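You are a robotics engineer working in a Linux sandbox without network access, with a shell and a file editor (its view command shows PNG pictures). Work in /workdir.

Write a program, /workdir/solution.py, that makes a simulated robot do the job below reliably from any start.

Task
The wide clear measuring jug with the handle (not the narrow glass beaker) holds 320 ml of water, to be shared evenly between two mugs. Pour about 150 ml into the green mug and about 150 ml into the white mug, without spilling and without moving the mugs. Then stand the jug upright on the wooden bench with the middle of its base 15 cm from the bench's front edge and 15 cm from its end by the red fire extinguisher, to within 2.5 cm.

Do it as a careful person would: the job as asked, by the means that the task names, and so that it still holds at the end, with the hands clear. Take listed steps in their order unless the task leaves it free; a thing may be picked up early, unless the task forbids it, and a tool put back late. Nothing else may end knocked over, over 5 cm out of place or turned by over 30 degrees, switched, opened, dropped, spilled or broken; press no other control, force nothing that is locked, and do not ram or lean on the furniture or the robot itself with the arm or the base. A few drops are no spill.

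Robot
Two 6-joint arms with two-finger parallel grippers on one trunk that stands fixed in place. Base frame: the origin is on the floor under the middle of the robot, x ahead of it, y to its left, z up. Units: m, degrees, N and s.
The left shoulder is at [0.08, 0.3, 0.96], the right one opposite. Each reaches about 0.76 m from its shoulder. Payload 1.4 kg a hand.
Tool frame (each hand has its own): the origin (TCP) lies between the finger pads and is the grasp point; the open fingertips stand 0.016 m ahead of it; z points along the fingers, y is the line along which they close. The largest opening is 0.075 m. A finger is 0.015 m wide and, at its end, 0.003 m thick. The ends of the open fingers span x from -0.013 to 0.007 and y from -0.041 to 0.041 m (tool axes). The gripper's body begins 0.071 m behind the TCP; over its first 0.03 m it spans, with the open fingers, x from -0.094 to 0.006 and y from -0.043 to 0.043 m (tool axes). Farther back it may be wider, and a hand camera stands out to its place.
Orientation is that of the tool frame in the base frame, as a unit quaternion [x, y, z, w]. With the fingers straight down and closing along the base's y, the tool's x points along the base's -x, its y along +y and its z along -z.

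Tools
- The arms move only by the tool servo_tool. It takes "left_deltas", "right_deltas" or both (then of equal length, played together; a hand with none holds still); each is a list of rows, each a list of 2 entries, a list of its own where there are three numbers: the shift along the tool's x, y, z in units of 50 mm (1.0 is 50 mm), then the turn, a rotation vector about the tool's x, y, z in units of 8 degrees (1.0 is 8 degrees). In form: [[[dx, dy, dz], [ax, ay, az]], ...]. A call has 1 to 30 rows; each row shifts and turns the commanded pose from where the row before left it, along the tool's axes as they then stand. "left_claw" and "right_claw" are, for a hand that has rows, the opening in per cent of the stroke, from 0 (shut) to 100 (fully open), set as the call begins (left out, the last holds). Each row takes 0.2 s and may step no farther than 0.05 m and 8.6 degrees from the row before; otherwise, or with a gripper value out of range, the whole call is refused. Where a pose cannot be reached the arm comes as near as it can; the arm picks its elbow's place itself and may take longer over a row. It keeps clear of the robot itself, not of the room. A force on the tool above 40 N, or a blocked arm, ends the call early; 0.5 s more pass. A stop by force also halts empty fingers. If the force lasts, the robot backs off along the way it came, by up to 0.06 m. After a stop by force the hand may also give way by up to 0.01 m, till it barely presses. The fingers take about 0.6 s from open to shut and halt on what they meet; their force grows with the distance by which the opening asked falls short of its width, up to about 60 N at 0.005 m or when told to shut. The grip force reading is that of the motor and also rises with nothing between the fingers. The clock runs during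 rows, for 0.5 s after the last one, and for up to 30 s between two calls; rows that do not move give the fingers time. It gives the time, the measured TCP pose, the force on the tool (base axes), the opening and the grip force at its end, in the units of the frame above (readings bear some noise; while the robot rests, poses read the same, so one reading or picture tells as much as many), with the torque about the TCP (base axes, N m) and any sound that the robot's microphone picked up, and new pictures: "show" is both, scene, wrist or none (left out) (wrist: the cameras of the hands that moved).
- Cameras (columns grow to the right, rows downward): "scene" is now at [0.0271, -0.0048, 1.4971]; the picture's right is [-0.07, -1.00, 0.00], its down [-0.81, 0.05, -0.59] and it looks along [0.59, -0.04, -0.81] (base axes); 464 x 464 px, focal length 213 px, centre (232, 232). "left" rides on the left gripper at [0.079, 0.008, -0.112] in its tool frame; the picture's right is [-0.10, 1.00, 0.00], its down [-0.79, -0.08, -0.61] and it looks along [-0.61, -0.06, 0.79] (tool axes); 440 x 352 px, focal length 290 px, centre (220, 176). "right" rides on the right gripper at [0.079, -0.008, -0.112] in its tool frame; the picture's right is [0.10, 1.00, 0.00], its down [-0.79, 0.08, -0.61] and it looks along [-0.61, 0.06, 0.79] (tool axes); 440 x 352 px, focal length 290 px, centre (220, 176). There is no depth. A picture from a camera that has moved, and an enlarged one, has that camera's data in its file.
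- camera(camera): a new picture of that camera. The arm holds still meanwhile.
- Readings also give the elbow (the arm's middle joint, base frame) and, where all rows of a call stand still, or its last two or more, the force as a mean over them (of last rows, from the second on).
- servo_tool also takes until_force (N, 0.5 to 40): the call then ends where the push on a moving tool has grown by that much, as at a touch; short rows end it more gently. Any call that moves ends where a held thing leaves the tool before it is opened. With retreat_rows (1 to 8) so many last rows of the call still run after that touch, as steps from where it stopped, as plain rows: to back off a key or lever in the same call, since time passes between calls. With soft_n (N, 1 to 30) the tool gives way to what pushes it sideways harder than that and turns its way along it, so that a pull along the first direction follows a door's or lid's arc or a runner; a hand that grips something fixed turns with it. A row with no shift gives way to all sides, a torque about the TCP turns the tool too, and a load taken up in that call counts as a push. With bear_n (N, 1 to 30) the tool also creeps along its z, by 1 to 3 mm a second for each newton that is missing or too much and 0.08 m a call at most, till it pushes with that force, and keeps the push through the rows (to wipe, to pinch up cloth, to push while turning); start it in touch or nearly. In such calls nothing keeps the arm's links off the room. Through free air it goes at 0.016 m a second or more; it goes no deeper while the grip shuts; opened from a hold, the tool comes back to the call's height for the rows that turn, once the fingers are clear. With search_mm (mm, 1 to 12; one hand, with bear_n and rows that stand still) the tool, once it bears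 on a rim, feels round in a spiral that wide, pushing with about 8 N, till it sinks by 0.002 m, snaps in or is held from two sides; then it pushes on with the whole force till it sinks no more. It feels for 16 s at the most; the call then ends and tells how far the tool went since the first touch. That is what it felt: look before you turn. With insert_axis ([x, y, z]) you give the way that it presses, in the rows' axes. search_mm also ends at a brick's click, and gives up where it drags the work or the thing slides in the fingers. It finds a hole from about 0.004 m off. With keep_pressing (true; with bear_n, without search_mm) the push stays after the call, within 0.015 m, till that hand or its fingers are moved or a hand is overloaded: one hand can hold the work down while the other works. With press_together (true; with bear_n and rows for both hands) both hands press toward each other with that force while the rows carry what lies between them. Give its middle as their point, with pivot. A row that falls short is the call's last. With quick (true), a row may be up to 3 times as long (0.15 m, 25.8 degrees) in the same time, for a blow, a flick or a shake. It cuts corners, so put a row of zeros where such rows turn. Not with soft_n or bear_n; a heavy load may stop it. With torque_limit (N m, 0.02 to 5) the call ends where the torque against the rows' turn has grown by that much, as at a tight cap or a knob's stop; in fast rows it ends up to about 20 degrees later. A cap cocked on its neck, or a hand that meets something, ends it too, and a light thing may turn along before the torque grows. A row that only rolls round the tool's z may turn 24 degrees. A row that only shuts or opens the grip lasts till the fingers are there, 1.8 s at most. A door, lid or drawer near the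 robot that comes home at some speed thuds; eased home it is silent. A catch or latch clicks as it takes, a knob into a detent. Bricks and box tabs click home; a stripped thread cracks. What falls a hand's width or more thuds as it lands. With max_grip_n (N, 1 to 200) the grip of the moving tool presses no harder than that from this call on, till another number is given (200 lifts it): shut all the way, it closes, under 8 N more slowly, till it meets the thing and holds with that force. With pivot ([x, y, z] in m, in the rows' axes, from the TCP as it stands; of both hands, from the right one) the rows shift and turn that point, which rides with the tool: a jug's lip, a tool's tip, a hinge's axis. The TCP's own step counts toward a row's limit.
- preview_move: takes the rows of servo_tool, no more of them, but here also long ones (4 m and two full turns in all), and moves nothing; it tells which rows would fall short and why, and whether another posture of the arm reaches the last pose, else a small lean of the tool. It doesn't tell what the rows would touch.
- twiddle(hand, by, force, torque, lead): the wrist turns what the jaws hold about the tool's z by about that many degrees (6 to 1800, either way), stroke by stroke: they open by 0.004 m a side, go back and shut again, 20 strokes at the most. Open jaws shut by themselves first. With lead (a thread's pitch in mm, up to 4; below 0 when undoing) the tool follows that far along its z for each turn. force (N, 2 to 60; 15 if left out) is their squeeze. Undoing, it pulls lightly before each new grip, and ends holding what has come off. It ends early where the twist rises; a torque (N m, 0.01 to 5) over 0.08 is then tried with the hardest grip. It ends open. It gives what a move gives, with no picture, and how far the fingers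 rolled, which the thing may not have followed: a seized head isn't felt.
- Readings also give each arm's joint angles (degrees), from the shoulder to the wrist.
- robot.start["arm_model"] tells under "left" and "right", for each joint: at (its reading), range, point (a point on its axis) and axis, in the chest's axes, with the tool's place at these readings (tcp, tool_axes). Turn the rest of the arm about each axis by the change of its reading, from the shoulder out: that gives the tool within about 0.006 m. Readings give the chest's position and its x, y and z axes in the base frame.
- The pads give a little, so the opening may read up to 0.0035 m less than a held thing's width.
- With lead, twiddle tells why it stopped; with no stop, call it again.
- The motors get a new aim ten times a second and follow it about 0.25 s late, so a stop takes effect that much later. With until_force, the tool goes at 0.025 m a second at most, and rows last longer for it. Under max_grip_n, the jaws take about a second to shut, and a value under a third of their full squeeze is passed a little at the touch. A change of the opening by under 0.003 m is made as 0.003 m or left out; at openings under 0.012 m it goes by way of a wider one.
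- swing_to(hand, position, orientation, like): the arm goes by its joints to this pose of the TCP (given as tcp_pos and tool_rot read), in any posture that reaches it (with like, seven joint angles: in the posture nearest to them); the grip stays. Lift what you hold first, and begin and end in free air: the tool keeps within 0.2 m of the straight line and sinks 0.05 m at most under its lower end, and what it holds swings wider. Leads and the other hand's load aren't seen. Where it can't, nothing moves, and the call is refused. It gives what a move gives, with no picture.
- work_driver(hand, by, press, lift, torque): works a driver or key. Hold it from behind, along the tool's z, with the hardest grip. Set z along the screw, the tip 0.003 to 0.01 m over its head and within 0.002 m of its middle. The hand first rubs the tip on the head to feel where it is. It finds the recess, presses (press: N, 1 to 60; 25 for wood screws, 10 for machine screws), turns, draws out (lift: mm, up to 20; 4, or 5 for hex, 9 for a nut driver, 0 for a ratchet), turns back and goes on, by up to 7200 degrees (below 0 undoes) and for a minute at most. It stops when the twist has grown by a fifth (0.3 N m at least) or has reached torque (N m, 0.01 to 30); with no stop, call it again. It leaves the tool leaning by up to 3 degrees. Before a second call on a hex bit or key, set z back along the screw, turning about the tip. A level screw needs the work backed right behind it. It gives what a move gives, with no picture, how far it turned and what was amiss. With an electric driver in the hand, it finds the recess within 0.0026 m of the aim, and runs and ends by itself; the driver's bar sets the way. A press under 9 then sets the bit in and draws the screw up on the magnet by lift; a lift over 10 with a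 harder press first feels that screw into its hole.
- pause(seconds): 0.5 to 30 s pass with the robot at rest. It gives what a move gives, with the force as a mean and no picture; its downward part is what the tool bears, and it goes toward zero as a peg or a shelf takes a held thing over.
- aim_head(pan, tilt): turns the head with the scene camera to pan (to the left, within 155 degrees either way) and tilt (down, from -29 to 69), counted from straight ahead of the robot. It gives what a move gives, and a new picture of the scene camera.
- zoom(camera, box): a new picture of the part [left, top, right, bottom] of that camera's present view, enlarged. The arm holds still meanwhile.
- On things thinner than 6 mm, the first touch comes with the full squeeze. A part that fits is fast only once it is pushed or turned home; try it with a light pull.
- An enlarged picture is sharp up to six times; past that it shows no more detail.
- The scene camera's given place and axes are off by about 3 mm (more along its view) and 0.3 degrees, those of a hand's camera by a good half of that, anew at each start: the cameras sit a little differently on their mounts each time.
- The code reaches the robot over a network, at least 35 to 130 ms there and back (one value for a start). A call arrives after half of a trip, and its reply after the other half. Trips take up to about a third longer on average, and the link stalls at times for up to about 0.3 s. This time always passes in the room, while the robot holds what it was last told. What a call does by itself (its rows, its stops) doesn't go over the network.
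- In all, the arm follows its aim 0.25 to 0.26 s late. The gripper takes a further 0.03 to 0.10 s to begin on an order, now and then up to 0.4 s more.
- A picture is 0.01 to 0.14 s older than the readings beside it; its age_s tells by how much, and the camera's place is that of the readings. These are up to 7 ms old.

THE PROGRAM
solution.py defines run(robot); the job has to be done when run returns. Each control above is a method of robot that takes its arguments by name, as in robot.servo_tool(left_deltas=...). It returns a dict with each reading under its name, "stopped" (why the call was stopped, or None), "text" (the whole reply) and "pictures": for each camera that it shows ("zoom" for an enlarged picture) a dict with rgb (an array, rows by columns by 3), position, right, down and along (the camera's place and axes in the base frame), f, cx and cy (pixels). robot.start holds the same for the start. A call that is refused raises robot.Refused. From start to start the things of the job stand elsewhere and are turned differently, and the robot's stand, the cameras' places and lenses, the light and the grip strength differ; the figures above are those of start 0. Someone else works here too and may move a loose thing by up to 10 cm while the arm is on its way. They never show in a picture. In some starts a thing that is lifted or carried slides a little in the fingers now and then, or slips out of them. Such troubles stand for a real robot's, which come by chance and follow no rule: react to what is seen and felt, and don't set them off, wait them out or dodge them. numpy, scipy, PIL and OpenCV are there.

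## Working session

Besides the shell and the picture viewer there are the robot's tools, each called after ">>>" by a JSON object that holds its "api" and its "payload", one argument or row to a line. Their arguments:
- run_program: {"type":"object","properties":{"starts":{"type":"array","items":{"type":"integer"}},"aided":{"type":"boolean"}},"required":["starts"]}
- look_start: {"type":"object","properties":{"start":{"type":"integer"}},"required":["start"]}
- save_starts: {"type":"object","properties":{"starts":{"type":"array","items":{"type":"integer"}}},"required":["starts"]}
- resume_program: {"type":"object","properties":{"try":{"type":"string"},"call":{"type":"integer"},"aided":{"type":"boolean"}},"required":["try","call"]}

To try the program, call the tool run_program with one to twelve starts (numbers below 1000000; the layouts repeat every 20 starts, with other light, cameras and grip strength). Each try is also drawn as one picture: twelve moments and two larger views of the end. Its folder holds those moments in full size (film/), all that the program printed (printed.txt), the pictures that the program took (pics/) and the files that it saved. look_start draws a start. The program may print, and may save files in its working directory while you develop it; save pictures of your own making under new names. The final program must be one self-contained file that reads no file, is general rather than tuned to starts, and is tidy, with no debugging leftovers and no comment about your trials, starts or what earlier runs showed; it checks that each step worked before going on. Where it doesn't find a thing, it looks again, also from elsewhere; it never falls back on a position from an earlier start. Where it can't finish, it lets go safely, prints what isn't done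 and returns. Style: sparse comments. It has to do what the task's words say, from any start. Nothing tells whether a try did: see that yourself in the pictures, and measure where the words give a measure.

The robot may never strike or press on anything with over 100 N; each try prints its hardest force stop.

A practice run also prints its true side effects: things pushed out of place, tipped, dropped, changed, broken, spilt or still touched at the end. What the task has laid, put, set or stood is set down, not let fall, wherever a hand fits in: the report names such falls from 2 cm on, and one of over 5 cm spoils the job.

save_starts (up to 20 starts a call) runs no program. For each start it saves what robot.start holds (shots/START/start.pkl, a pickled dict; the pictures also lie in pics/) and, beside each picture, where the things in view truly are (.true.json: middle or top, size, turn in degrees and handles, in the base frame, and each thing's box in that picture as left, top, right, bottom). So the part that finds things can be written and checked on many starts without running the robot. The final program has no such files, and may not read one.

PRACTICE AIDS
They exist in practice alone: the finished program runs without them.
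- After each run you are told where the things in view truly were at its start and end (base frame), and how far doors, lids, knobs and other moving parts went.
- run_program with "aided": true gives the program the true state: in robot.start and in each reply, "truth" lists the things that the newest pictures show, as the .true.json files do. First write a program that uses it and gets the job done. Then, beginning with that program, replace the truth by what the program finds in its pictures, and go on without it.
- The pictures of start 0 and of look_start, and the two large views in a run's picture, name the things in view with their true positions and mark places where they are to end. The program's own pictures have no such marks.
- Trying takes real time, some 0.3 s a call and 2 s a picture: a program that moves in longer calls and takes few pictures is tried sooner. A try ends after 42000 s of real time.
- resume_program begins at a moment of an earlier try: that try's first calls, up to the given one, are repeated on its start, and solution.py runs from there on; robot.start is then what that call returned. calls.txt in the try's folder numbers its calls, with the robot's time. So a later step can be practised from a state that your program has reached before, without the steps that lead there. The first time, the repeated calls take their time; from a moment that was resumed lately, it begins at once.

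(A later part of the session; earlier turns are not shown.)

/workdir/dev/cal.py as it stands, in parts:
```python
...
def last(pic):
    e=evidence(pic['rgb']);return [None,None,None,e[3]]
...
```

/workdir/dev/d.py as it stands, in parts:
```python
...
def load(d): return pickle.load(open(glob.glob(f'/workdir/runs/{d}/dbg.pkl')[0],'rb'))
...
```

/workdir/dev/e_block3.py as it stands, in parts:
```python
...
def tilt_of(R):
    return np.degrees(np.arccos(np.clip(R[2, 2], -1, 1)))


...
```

View /workdir/runs/013_start29/pics/044_left.png

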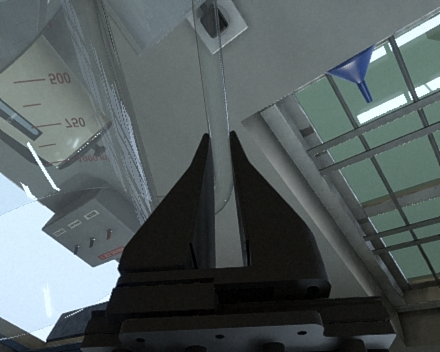

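```bash
cd /workdir && python3 - <<'E'
import pickle,numpy as np
d=pickle.load(open('runs/012_start29/dbg.pkl','rb'))
for i,(n,k,r) in enumerate(d['log']):
    if r.get('stopped'): print(i+1,r['stopped']); print(r['text']); break
S=d['start']
import sys;sys.path.insert(0,'.')
from kin import *
print(S['arm_model']['left'])
E
```

```text
36 stopped in row 10 (left hand): the arm was blocked; the commanded pose is now the measured one
time: 60.9
left_tcp_pos: [0.6219, 0.1676, 1.0732]
left_tool_rot: [0.273, 0.694, 0.171, 0.644]
left_ft_force: [0.9, -0.7, -1.9]
left_ft_torque: [0.03, 0.06, -0.06]
left_width: 0.0099
left_grip_force: 57.2
left_joint angles: [19.3, 19.4, 0.0, 101.4, -24.2, 102.6, -34.9]
left_elbow: [0.162, 0.2638, 1.209]
right_tcp_pos: [0.28, -0.5794, 1.0488]
right_tool_rot: [0.365, 0.788, -0.213, 0.448]
right_ft_force: [0.0, -0.2, 0.2]
right_ft_torque: [-0.01, 0.01, 0.0]
right_width: 0.075
right_grip_force: 0.1
right_joint angles: [-52.5, -22.5, 0.0, 125.1, 18.1, 88.1, -1.7]
right_elbow: [0.011, -0.236, 1.2041]
left joints allow a turn about the tool's z of: [80.0, -150.0]
chest position: [-0.0003, 0.0, 0.9599]
chest axes: [[1.0, 0.0, 0.0], [0.0, 1.0, 0.0], [0.0, 0.0, 1.0]]
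head pan, tilt: [0.1, 48.0]
stops so far: 1
stopped in row 10 (left hand): the arm was blocked; the commanded pose is now the measured one
{'at': [-0.12, 26.71, 0.0, 93.17, 59.91, 90.26, -0.28], 'range': [[-148.0, 173.0], [-88.0, 118.0], [0.0, 0.0], [2.0, 175.0], [-88.0, 88.0], [2.0, 178.0], [-118.0, 118.0]], 'point': [[0.06, 0.3, -0.0409], [0.08, 0.3, 0.0], [0.08, 0.3, 0.0], [0.1987, 0.3003, 0.2358], [0.441, 0.3007, 0.1658], [0.4808, 0.3008, 0.092], [0.4414, 0.3009, 0.0565]], 'axis': [[0.0, 0.0, -1.0], [-0.002, 1.0, 0.0], [0.0, 0.0, 0.0], [-0.002, 1.0, 0.0], [-0.002, 1.0, 0.0], [1.0, 0.002, 0.0037], [-0.0037, -0.0045, 1.0]], 'slides': [False, False, False, False, False, False, False], 'tcp': [0.3979, 0.3016, -0.0746], 'tool_axes': [[-1.0, 0.003, -0.0036], [0.0029, 1.0, 0.0045], [0.0037, 0.0045, -1.0]]}
```

```bash
cd /workdir && python3 dev/d.py 012_start20,012_start21,012_start23,012_start27 take_by_rim 5 0.8 && grep -hE "HANDERR|take_by_rim|right 7 " runs/012_start2[0137]/dbg.txt | cut -c1-200 | head -70
```

```text
 16   20.9 HANDERR (array([ 1.1,  2.7, -1.8]), array([-2.3,  0.8,  0.9]))
 20   26.4 HANDERR (array([2.5, 1.5, 0.7]), array([-0.8,  0.2,  0.7]))
 73  136.3 FIT hand_error<g<take_by_rim jug score 0.74 at [385.9  17.  978.4] moved [-0.2 10.7  6.9] [ 2.9 -1.1 -4.2] tilt 3.1 yaw -33.9 TRUE dc [ 6.3 12.4 16.6] tilt 0
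 73  136.3 HANDERR (array([  3.3, -12.6,  -4.2]), array([-2.9,  1.1,  4.2]))
 75  138.6 FIT hand_error<g<take_by_rim jug score 0.74 at [384.6  20.8 979.2] moved [-9.   8.7  0.6] [ 0.6 -0.  -7.6] tilt 3.7 yaw -41.6 TRUE dc [ 6.1 14.5 17.5] tilt 0
 75  138.6 HANDERR (array([ 18.9, -21.2,  -4.1]), array([-3.5,  1.3, 11.8]))
 83  153.9 right 7 err [  0.9  -8.7 -12.2] [-2.7  1.4 -1.3] w 0.0000 
 84  156.1 right 7 err [-2.3  6.9  1.7] [1.1 0.2 1.1] w 0.0339 
 96  178.3 FIT hand_error<g<take_by_rim jug score 0.63 at [391.1  12.7 981.7] moved [-1.5 10.7  6.4] [ 3.2 -1.4 -4.5] tilt 3.0 yaw -33.9 TRUE dc [ 6.6 12.  16.9] tilt 1
 96  178.3 HANDERR (array([  4.9, -12.8,  -3.4]), array([-3.2,  1.4,  4.5]))
 98  180.7 FIT hand_error<g<take_by_rim jug score 0.48 at [390.7  13.9 978.4] moved [ 4.4 10.7  2.3] [-2.3  3.7 -5. ] tilt 2.0 yaw -39.0 TRUE dc [11.9 15.5 12.6] tilt 1
 98  180.7 HANDERR (array([  6.4, -25. ,  -8.4]), array([-0.6, -2.1,  9.6]))
103  192.5 right 7 err [ 1.9 -5.4 -1.1] [-0.7 -0.   0.6] w 0.0106 
116  221.3 right 7 err [0.9 0.  1. ] [ 0.1 -0.4  0.1] w 0.0334 
 16   21.5 HANDERR (array([ 5.6,  4.9, -9.6]), array([ 6.2,  3.1, -2.9]))
 20   27.4 HANDERR (array([ 12.6,   4.1, -11.9]), array([ 6.6,  3. , -0.9]))
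 72  139.0 FIT hand_error<g<take_by_rim jug score 0.65 at [392.5  -5.2 953.8] moved [ 10.5   5.1 -13. ] [-3.4  1.2 -3.9] tilt 4.0 yaw -33.2 TRUE dc [ 16.9   1.6 -12.8] tilt 0
 72  139.0 HANDERR (array([-7.6, -7. ,  9.9]), array([ 3.4, -1.2,  3.9]))
 75  142.4 FIT hand_error<g<take_by_rim jug score 0.65 at [395.8   3.7 954. ] moved [-0.6  8.1 -1.2] [ 1.  -0.1 -4.4] tilt 3.0 yaw -37.6 TRUE dc [ 21.2   8.4 -12.3] tilt 0
 75  142.4 HANDERR (array([ -3. , -16.3,  11.5]), array([ 2.4, -1.3,  8.3]))
 83  157.7 right 7 err [-0.8 -6.8 -2.6] [-1.8  0.5  0.9] w 0.0124 
101  195.9 right 7 err [ -9.5   0.8 -16.1] [0.4 3.5 0. ] w 0.0340 
106  209.7 right 7 err [-3.5  2.1  0.8] [-0.1  0.5  0.7] w 0.0451 
112  215.7 FIT hand_error<g<take_by_rim jug score 0.60 at [ 594.3 -310.7  848.9] moved [  6.8   5.7 -13.3] [-2.   2.3 -4.5] tilt 3.1 yaw -80.6 TRUE dc [  8.5  -0.8 -11.5] tilt 0
112  215.7 HANDERR (array([-3.1, -8.1, 10.4]), array([ 2. , -2.3,  4.5]))
114  218.4 FIT hand_error<g<take_by_rim jug score 0.59 at [ 586.6 -311.8  849.8] moved [-9.9  1.  -0.4] [-0.3 -0.9 -1.7] tilt 2.6 yaw -82.3 TRUE dc [ -0.3  -2.1 -10.3] tilt 0
114  218.4 HANDERR (array([ 8. , -8.8, 11.4]), array([ 2.2, -1.5,  6.2]))
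119  230.9 right 7 err [-0.1 -0.4 -1.5] [ 0.1 -0.1  0.1] w 0.0076 
135  259.1 right 7 err [ -5.6   0.  -16.3] [ 0.1  2.9 -0. ] w 0.0335 
152  290.2 FIT hand_error<g<take_by_rim jug score 0.64 at [ 604.1 -343.1  849.4] moved [ -1.8  -6.1 -11.7] [-1.3  2.7  5.4] tilt 2.9 yaw -86.0 TRUE dc [ -1.4   0.7 -10.9] tilt 0
152  290.2 HANDERR (array([-3. ,  8.3,  9.5]), array([ 1.3, -2.7, -5.4]))
155  294.0 FIT hand_error<g<take_by_rim jug score 0.65 at [ 604.7 -345.3  849.8] moved [-2.4 -2.4 -1. ] [ 0.4 -1.3 -0.6] tilt 1.6 yaw -86.6 TRUE dc [ -2.4  -2.1 -10.1] tilt 0
155  294.0 HANDERR (array([ 0. , 10.2, 11.5]), array([ 0.9, -1.3, -4.8]))
162  308.8 right 7 err [ 0.3 -0.2  0.1] [-0.2 -0.2  0. ] w 0.0078 
174  332.2 right 7 err [3.1 0.4 3. ] [ 0.3 -0.9 -0.1] w 0.0338 
 16   21.6 HANDERR (array([0.1, 0.2, 5.3]), array([-0.9, -0.8,  2.4]))
 20   27.2 HANDERR (array([ 1. , -4.1,  8.5]), array([ 0.1, -1.3,  1.9]))
 71  138.5 FIT hand_error<g<take_by_rim jug score 0.74 at [375.9  16.8 979.9] moved [-7.2  9.4 11.2] [ 2.8 -2.2  1.9] tilt 4.0 yaw -28.1 TRUE dc [-5.  12.2 18.3] tilt 1
 71  138.5 HANDERR (array([ 5. , -9.9, -8.6]), array([-2.8,  2.2, -1.9]))
 73  141.2 FIT hand_error<g<take_by_rim jug score 0.83 at [379.1  25.6 980.9] moved [-7.5 14.8  1.2] [ 0.3  0.4 -9.5] tilt 4.0 yaw -37.6 TRUE dc [ 0.2 19.8 20.3] tilt 1
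 73  141.2 HANDERR (array([ 20.4, -26. ,  -9.4]), array([-2.9,  2.1,  7.5]))
 79  154.8 right 7 err [ -1.8  -6.3 -10.2] [-2.3  1.6 -0.8] w 0.0000 
 80  157.1 right 7 err [-0.1  4.8  2.9] [ 1.2 -0.3  0.9] w 0.0339 
 93  181.1 FIT hand_error<g<take_by_rim jug score 0.58 at [376.2  14.6 980. ] moved [-12.7  23.6  13.8] [-1.4 -0.3 -7.4] tilt 2.2 yaw -37.0 TRUE dc [-0.9 14.5 14. ] tilt 1
 93  181.1 HANDERR (array([ 20.5, -23.2, -15.2]), array([1.4, 0.3, 7.4]))
 95  183.8 FIT hand_error<g<take_by_rim jug score 0.71 at [372.   14.7 978.5] moved [ 2.5 -4.3 -3.6] [2.  0.5 2.8] tilt 0.2 yaw -34.3 TRUE dc [-5.1 12.5 13. ] tilt 1
 95  183.8 HANDERR (array([ 15.8, -18.6, -10.5]), array([-0.7, -0.3,  4.7]))
101  197.1 right 7 err [ 0.7 -1.4 -2.6] [-0.2  0.2  0.3] w 0.0063 
113  225.4 right 7 err [4.  1.3 7.5] [ 0.1 -1.8  0.5] w 0.0340 
 17   22.0 HANDERR (array([ 4.9, -9.6,  2.7]), array([-0.2, -0.4, -0.6]))
 21   27.3 HANDERR (array([  6. , -12.7,   6.3]), array([ 1.5, -0.8, -0.5]))
 72  135.2 FIT hand_error<g<take_by_rim jug score 0.86 at [385.1  10.9 967. ] moved [-0.9 17.1  2.5] [-1.1 -1.9 -4.1] tilt 3.0 yaw -34.5 TRUE dc [10.3  3.2  2.5] tilt 0
 72  135.2 HANDERR (array([  4.3, -17.9,  -3.1]), array([1.1, 1.9, 4.1]))
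 75  138.7 FIT hand_error<g<take_by_rim jug score 0.76 at [386.9  17.6 968.7] moved [-4.1 11.4  0.5] [ 0.4 -0.5 -6.3] tilt 3.3 yaw -40.9 TRUE dc [13.   8.8  4.4] tilt 0
 75  138.7 HANDERR (array([ 14.5, -29.8,  -3.7]), array([ 0.8,  2.3, 10.5]))
 85  156.2 right 7 err [  4.1 -13.2 -11.5] [-2.7  0.9 -2.2] w 0.0000 
 86  158.8 right 7 err [-3.7 12.   2.9] [1.9 0.  1.7] w 0.0338 
 97  180.2 FIT hand_error<g<take_by_rim jug score 0.82 at [388.8   7.3 971.2] moved [-4.6 15.2 -0.7] [-0.7 -2.3 -4.4] tilt 2.8 yaw -33.6 TRUE dc [9.4 2.1 2.6] tilt 1
 97  180.2 HANDERR (array([  8.2, -16. ,   0.5]), array([0.7, 2.3, 4.4]))
 99  182.7 FIT hand_error<g<take_by_rim jug score 0.60 at [394.3  17.  971. ] moved [ 7.6 13.9  0.9] [ 0.   2.1 -4.8] tilt 1.7 yaw -38.4 TRUE dc [18.8 11.1  2.1] tilt 1
 99  182.7 HANDERR (array([  6.4, -32.3,  -1.5]), array([0.9, 0.2, 9.2]))
107  197.9 right 7 err [-0.6 -7.2 -5. ] [-1.3  1.2 -0.2] w 0.0089 
123  230.5 right 7 err [-0.3  0.7 -0.6] [0.2 0.5 0.1] w 0.0342 
```

View /workdir/m.png

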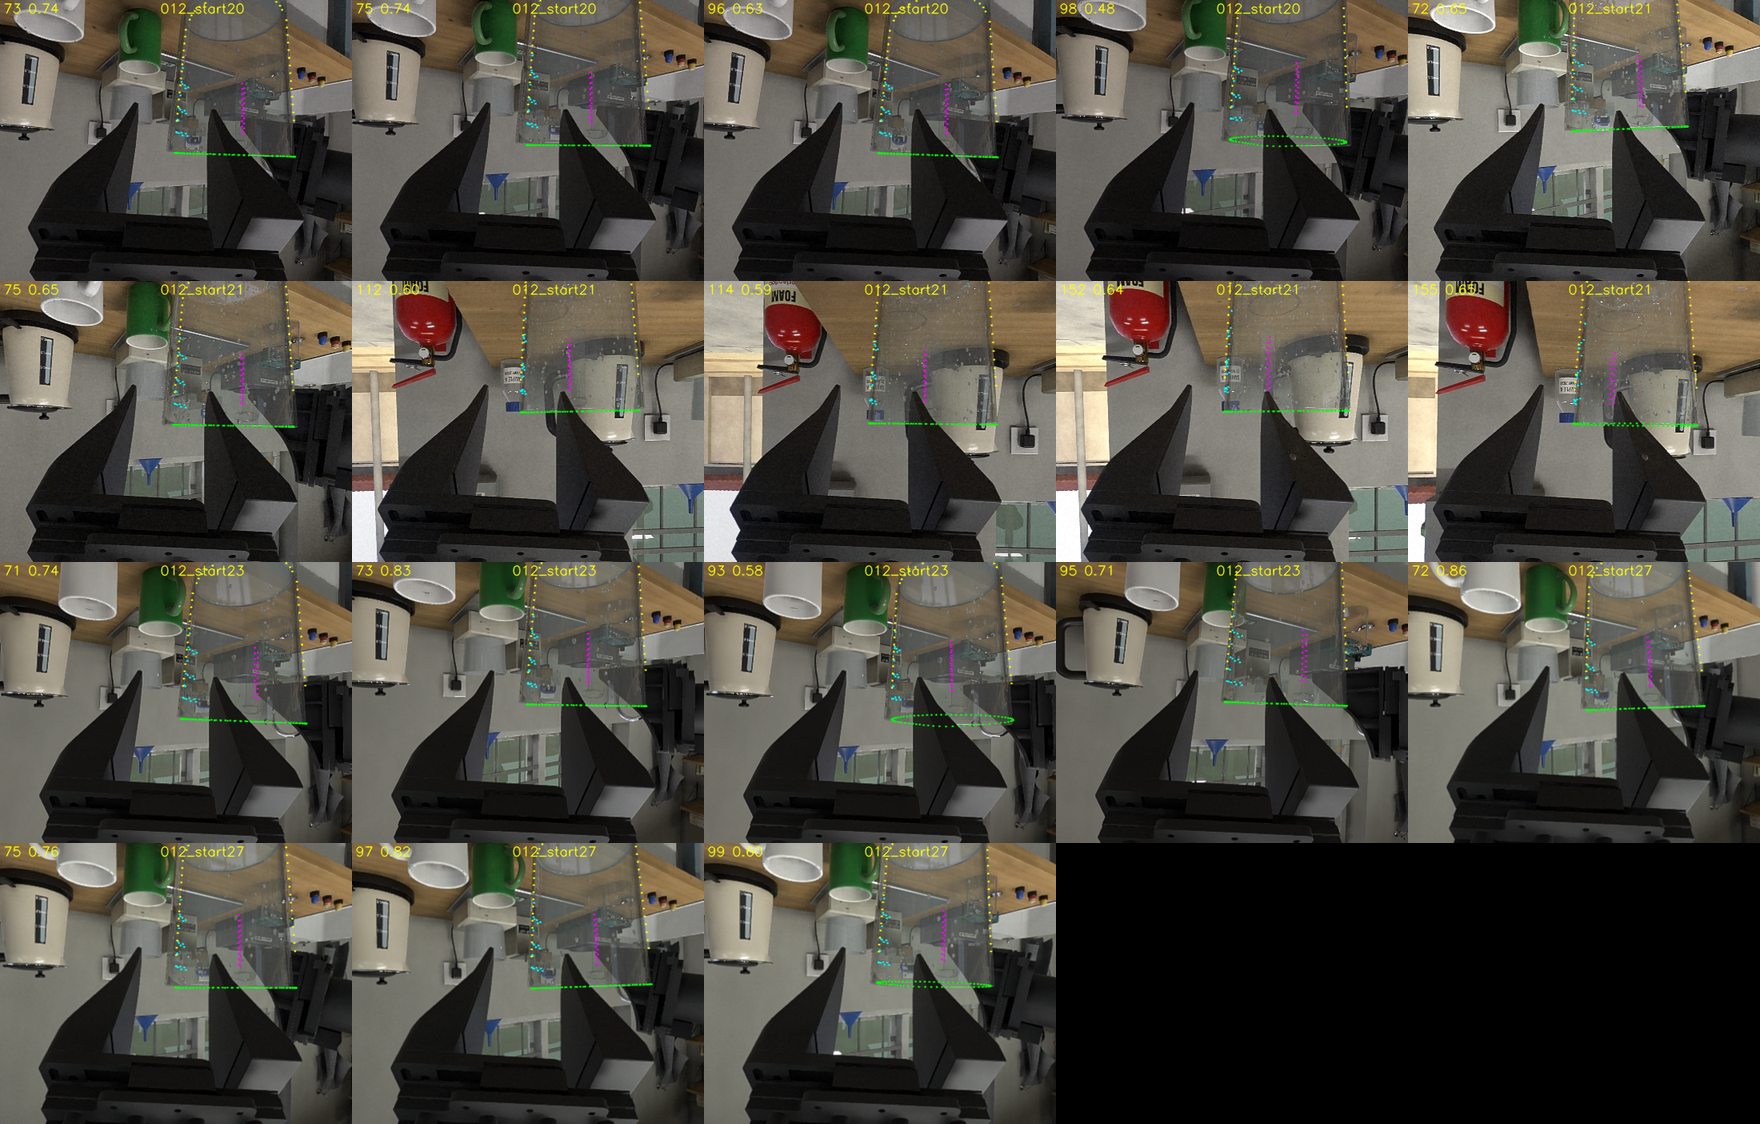

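```bash
cd /workdir && python3 - <<'E'
import pickle,numpy as np
for s in (30,21):
    d=pickle.load(open(f'runs/012_start{s}/dbg.pkl','rb'))
    for i,(n,k,r) in enumerate(d['log']):
        for a,b in r.items():
            if 'reach' in a: print(s,i+1,len(k.get('right_deltas',[])),a,'|',b)
E
python3 dev/j2.py 012_start30 right 86 104 | cut -c1-150
python3 - <<'E'
import sys;sys.path[:0]=['/workdir/dev','/workdir/src']
from d import *
np.set_printoptions(precision=2,suppress=True,linewidth=200)
ml={20:141,21:161,22:172,23:150,24:164,26:163,27:138,30:144,31:154}
import re
for s in ml:
    D=load('012_start%d'%s)
    w=[l for l in open(f'/workdir/runs/012_start{s}/printed.txt') if l.startswith('WATERS')]
    npk=[f['n'] for f in D['fits'] if f['who'][0]=='peak'][0]
    Rp=Rotation.from_quat(D['log'][npk-3][2]['left_tool_rot']).as_matrix()
    out=[];last={}
    for f in D['fits']:
        if f['who'][0]=='sight' and f['n']<npk and (f['n'] not in last or f['fit'][2]>last[f['n']]['fit'][2]+.15): last[f['n']]=f
    for n,f in last.items():
        i=n-1
        while 'left_tool_rot' not in D['log'][i][2]: i-=1
        R=Rotation.from_quat(D['log'][i][2]['left_tool_rot']).as_matrix()
        out.append(tilt_of(Rp@R.T@f['fit'][1]))
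    print(s,w[0].strip(),'implied peak tilt per sight',np.array(out),'resid',np.array(out)-(68.45+(ml[s]-154)/13))
E
```

```text
30 88 21 right hand out of reach, approached as far as the arm can | row 16 (row 16: the arm can't take that pose from this posture; short by 0.012 m and 0.0 degrees)
30 93 7 right hand out of reach, approached as far as the arm can | row 1 (row 1: the arm can't take that pose from this posture; short by 0.0 m and 3.0 degrees)
30 94 11 right hand out of reach, approached as far as the arm can | row 1 (row 1: the arm is stretched; short by 0.004 m and 0.0 degrees)
21 89 17 right hand out of reach, approached as far as the arm can | row 13 (row 13: the arm can't take that pose from this posture; short by 0.01 m and 0.0 degrees)
21 102 11 right hand out of reach, approached as far as the arm can | row 11 (row 11: the arm can't take that pose from this posture; short by 0.004 m and 0.0 degrees)
== 012_start30
 87 15 lead [ 4.7  0.6 13.8] 14.6 rot 3.2 dq [-0.2 -0.8 -0.8 -1.5 -0.5  0.5] cmd [  -9.0 -252.5   29.5] 30.5 F [-0.7, 1.0, -4.6] 
 88 21 lead [56.1  4.8 -2.7] 56.4 rot 1.2 dq [  0.6   4.4   0.0 -11.3   0.1   1.4] cmd [278.1   1.4   3.1] 3.6 F [-2.6, -1.1, -0.2] 
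 90 13 lead [60.5  5.4  9.4] 61.4 rot 3.0 dq [  0.4  12.5 -19.5  -2.1   0.1   1.1] cmd [  48.6   13.0 -107.4] 3.5 F [-1.3, -0.5, -1.1] 
 92  5 lead [58.8  5.6 10.2] 60.0 rot 3.5 dq [  0.4  13.4 -21.5  -0.8  -0.2   0.8] cmd [  9.5   1.3 -11.5] 2.0 F [-5.4, -0.5, -1.8] 
 93  7 lead [59.7  6.1  8.8] 60.7 rot 3.7 dq [  0.4  13.2 -20.7  -1.6  -0.2   1.0] cmd [0.0 0.0 0.0] 0.0 F [-4.8, -0.1, -1.0] 
 94 11 lead [55.3  5.7 75.1] 93.4 rot 4.2 dq [ 0.4  0.3 -6.0 -8.8 -0.2  1.0] cmd [ 0.0  0.0 70.0] 0.0 F [-0.1, -0.5, 0.7] 
 95 18 lead [45.0  0.6 50.7] 67.8 rot 3.8 dq [  6.2   6.8 -14.5   5.4   3.8   5.5] cmd [-411.1 -281.2   64.3] 48.4 F [0.9, 2.6, -4.3] 
20 WATERS [141, 156] implied peak tilt per sight [68.21 68.29 68.05 67.8  68.69] resid [0.76 0.84 0.6  0.35 1.24]
21 WATERS [161, 161] implied peak tilt per sight [69.24 69.44 68.91 68.83 68.51] resid [ 0.25  0.45 -0.08 -0.16 -0.48]
22 WATERS [172, 146] implied peak tilt per sight [69.   69.01 69.35 69.95 68.84] resid [-0.84 -0.82 -0.49  0.12 -0.99]
23 WATERS [150, 148] implied peak tilt per sight [69.24 69.35 69.34 69.76 68.71] resid [1.1  1.21 1.2  1.62 0.57]
24 WATERS [164] implied peak tilt per sight [69.13 69.39 69.95 69.91 68.91] resid [-0.09  0.17  0.73  0.69 -0.31]
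26 WATERS [163, 160] implied peak tilt per sight [68.79 69.01 69.2  69.18 68.72] resid [-0.35 -0.13  0.06  0.04 -0.43]
27 WATERS [138, 155] implied peak tilt per sight [67.68 67.96 67.74 67.38 68.48] resid [0.46 0.74 0.52 0.16 1.26]
30 WATERS [144, 149] implied peak tilt per sight [69.   69.25 69.29 69.21 68.46] resid [1.32 1.57 1.61 1.53 0.78]
31 WATERS [154, 152] implied peak tilt per sight [69.51 69.77 69.51 69.5  68.64] resid [1.06 1.32 1.06 1.05 0.19]
```

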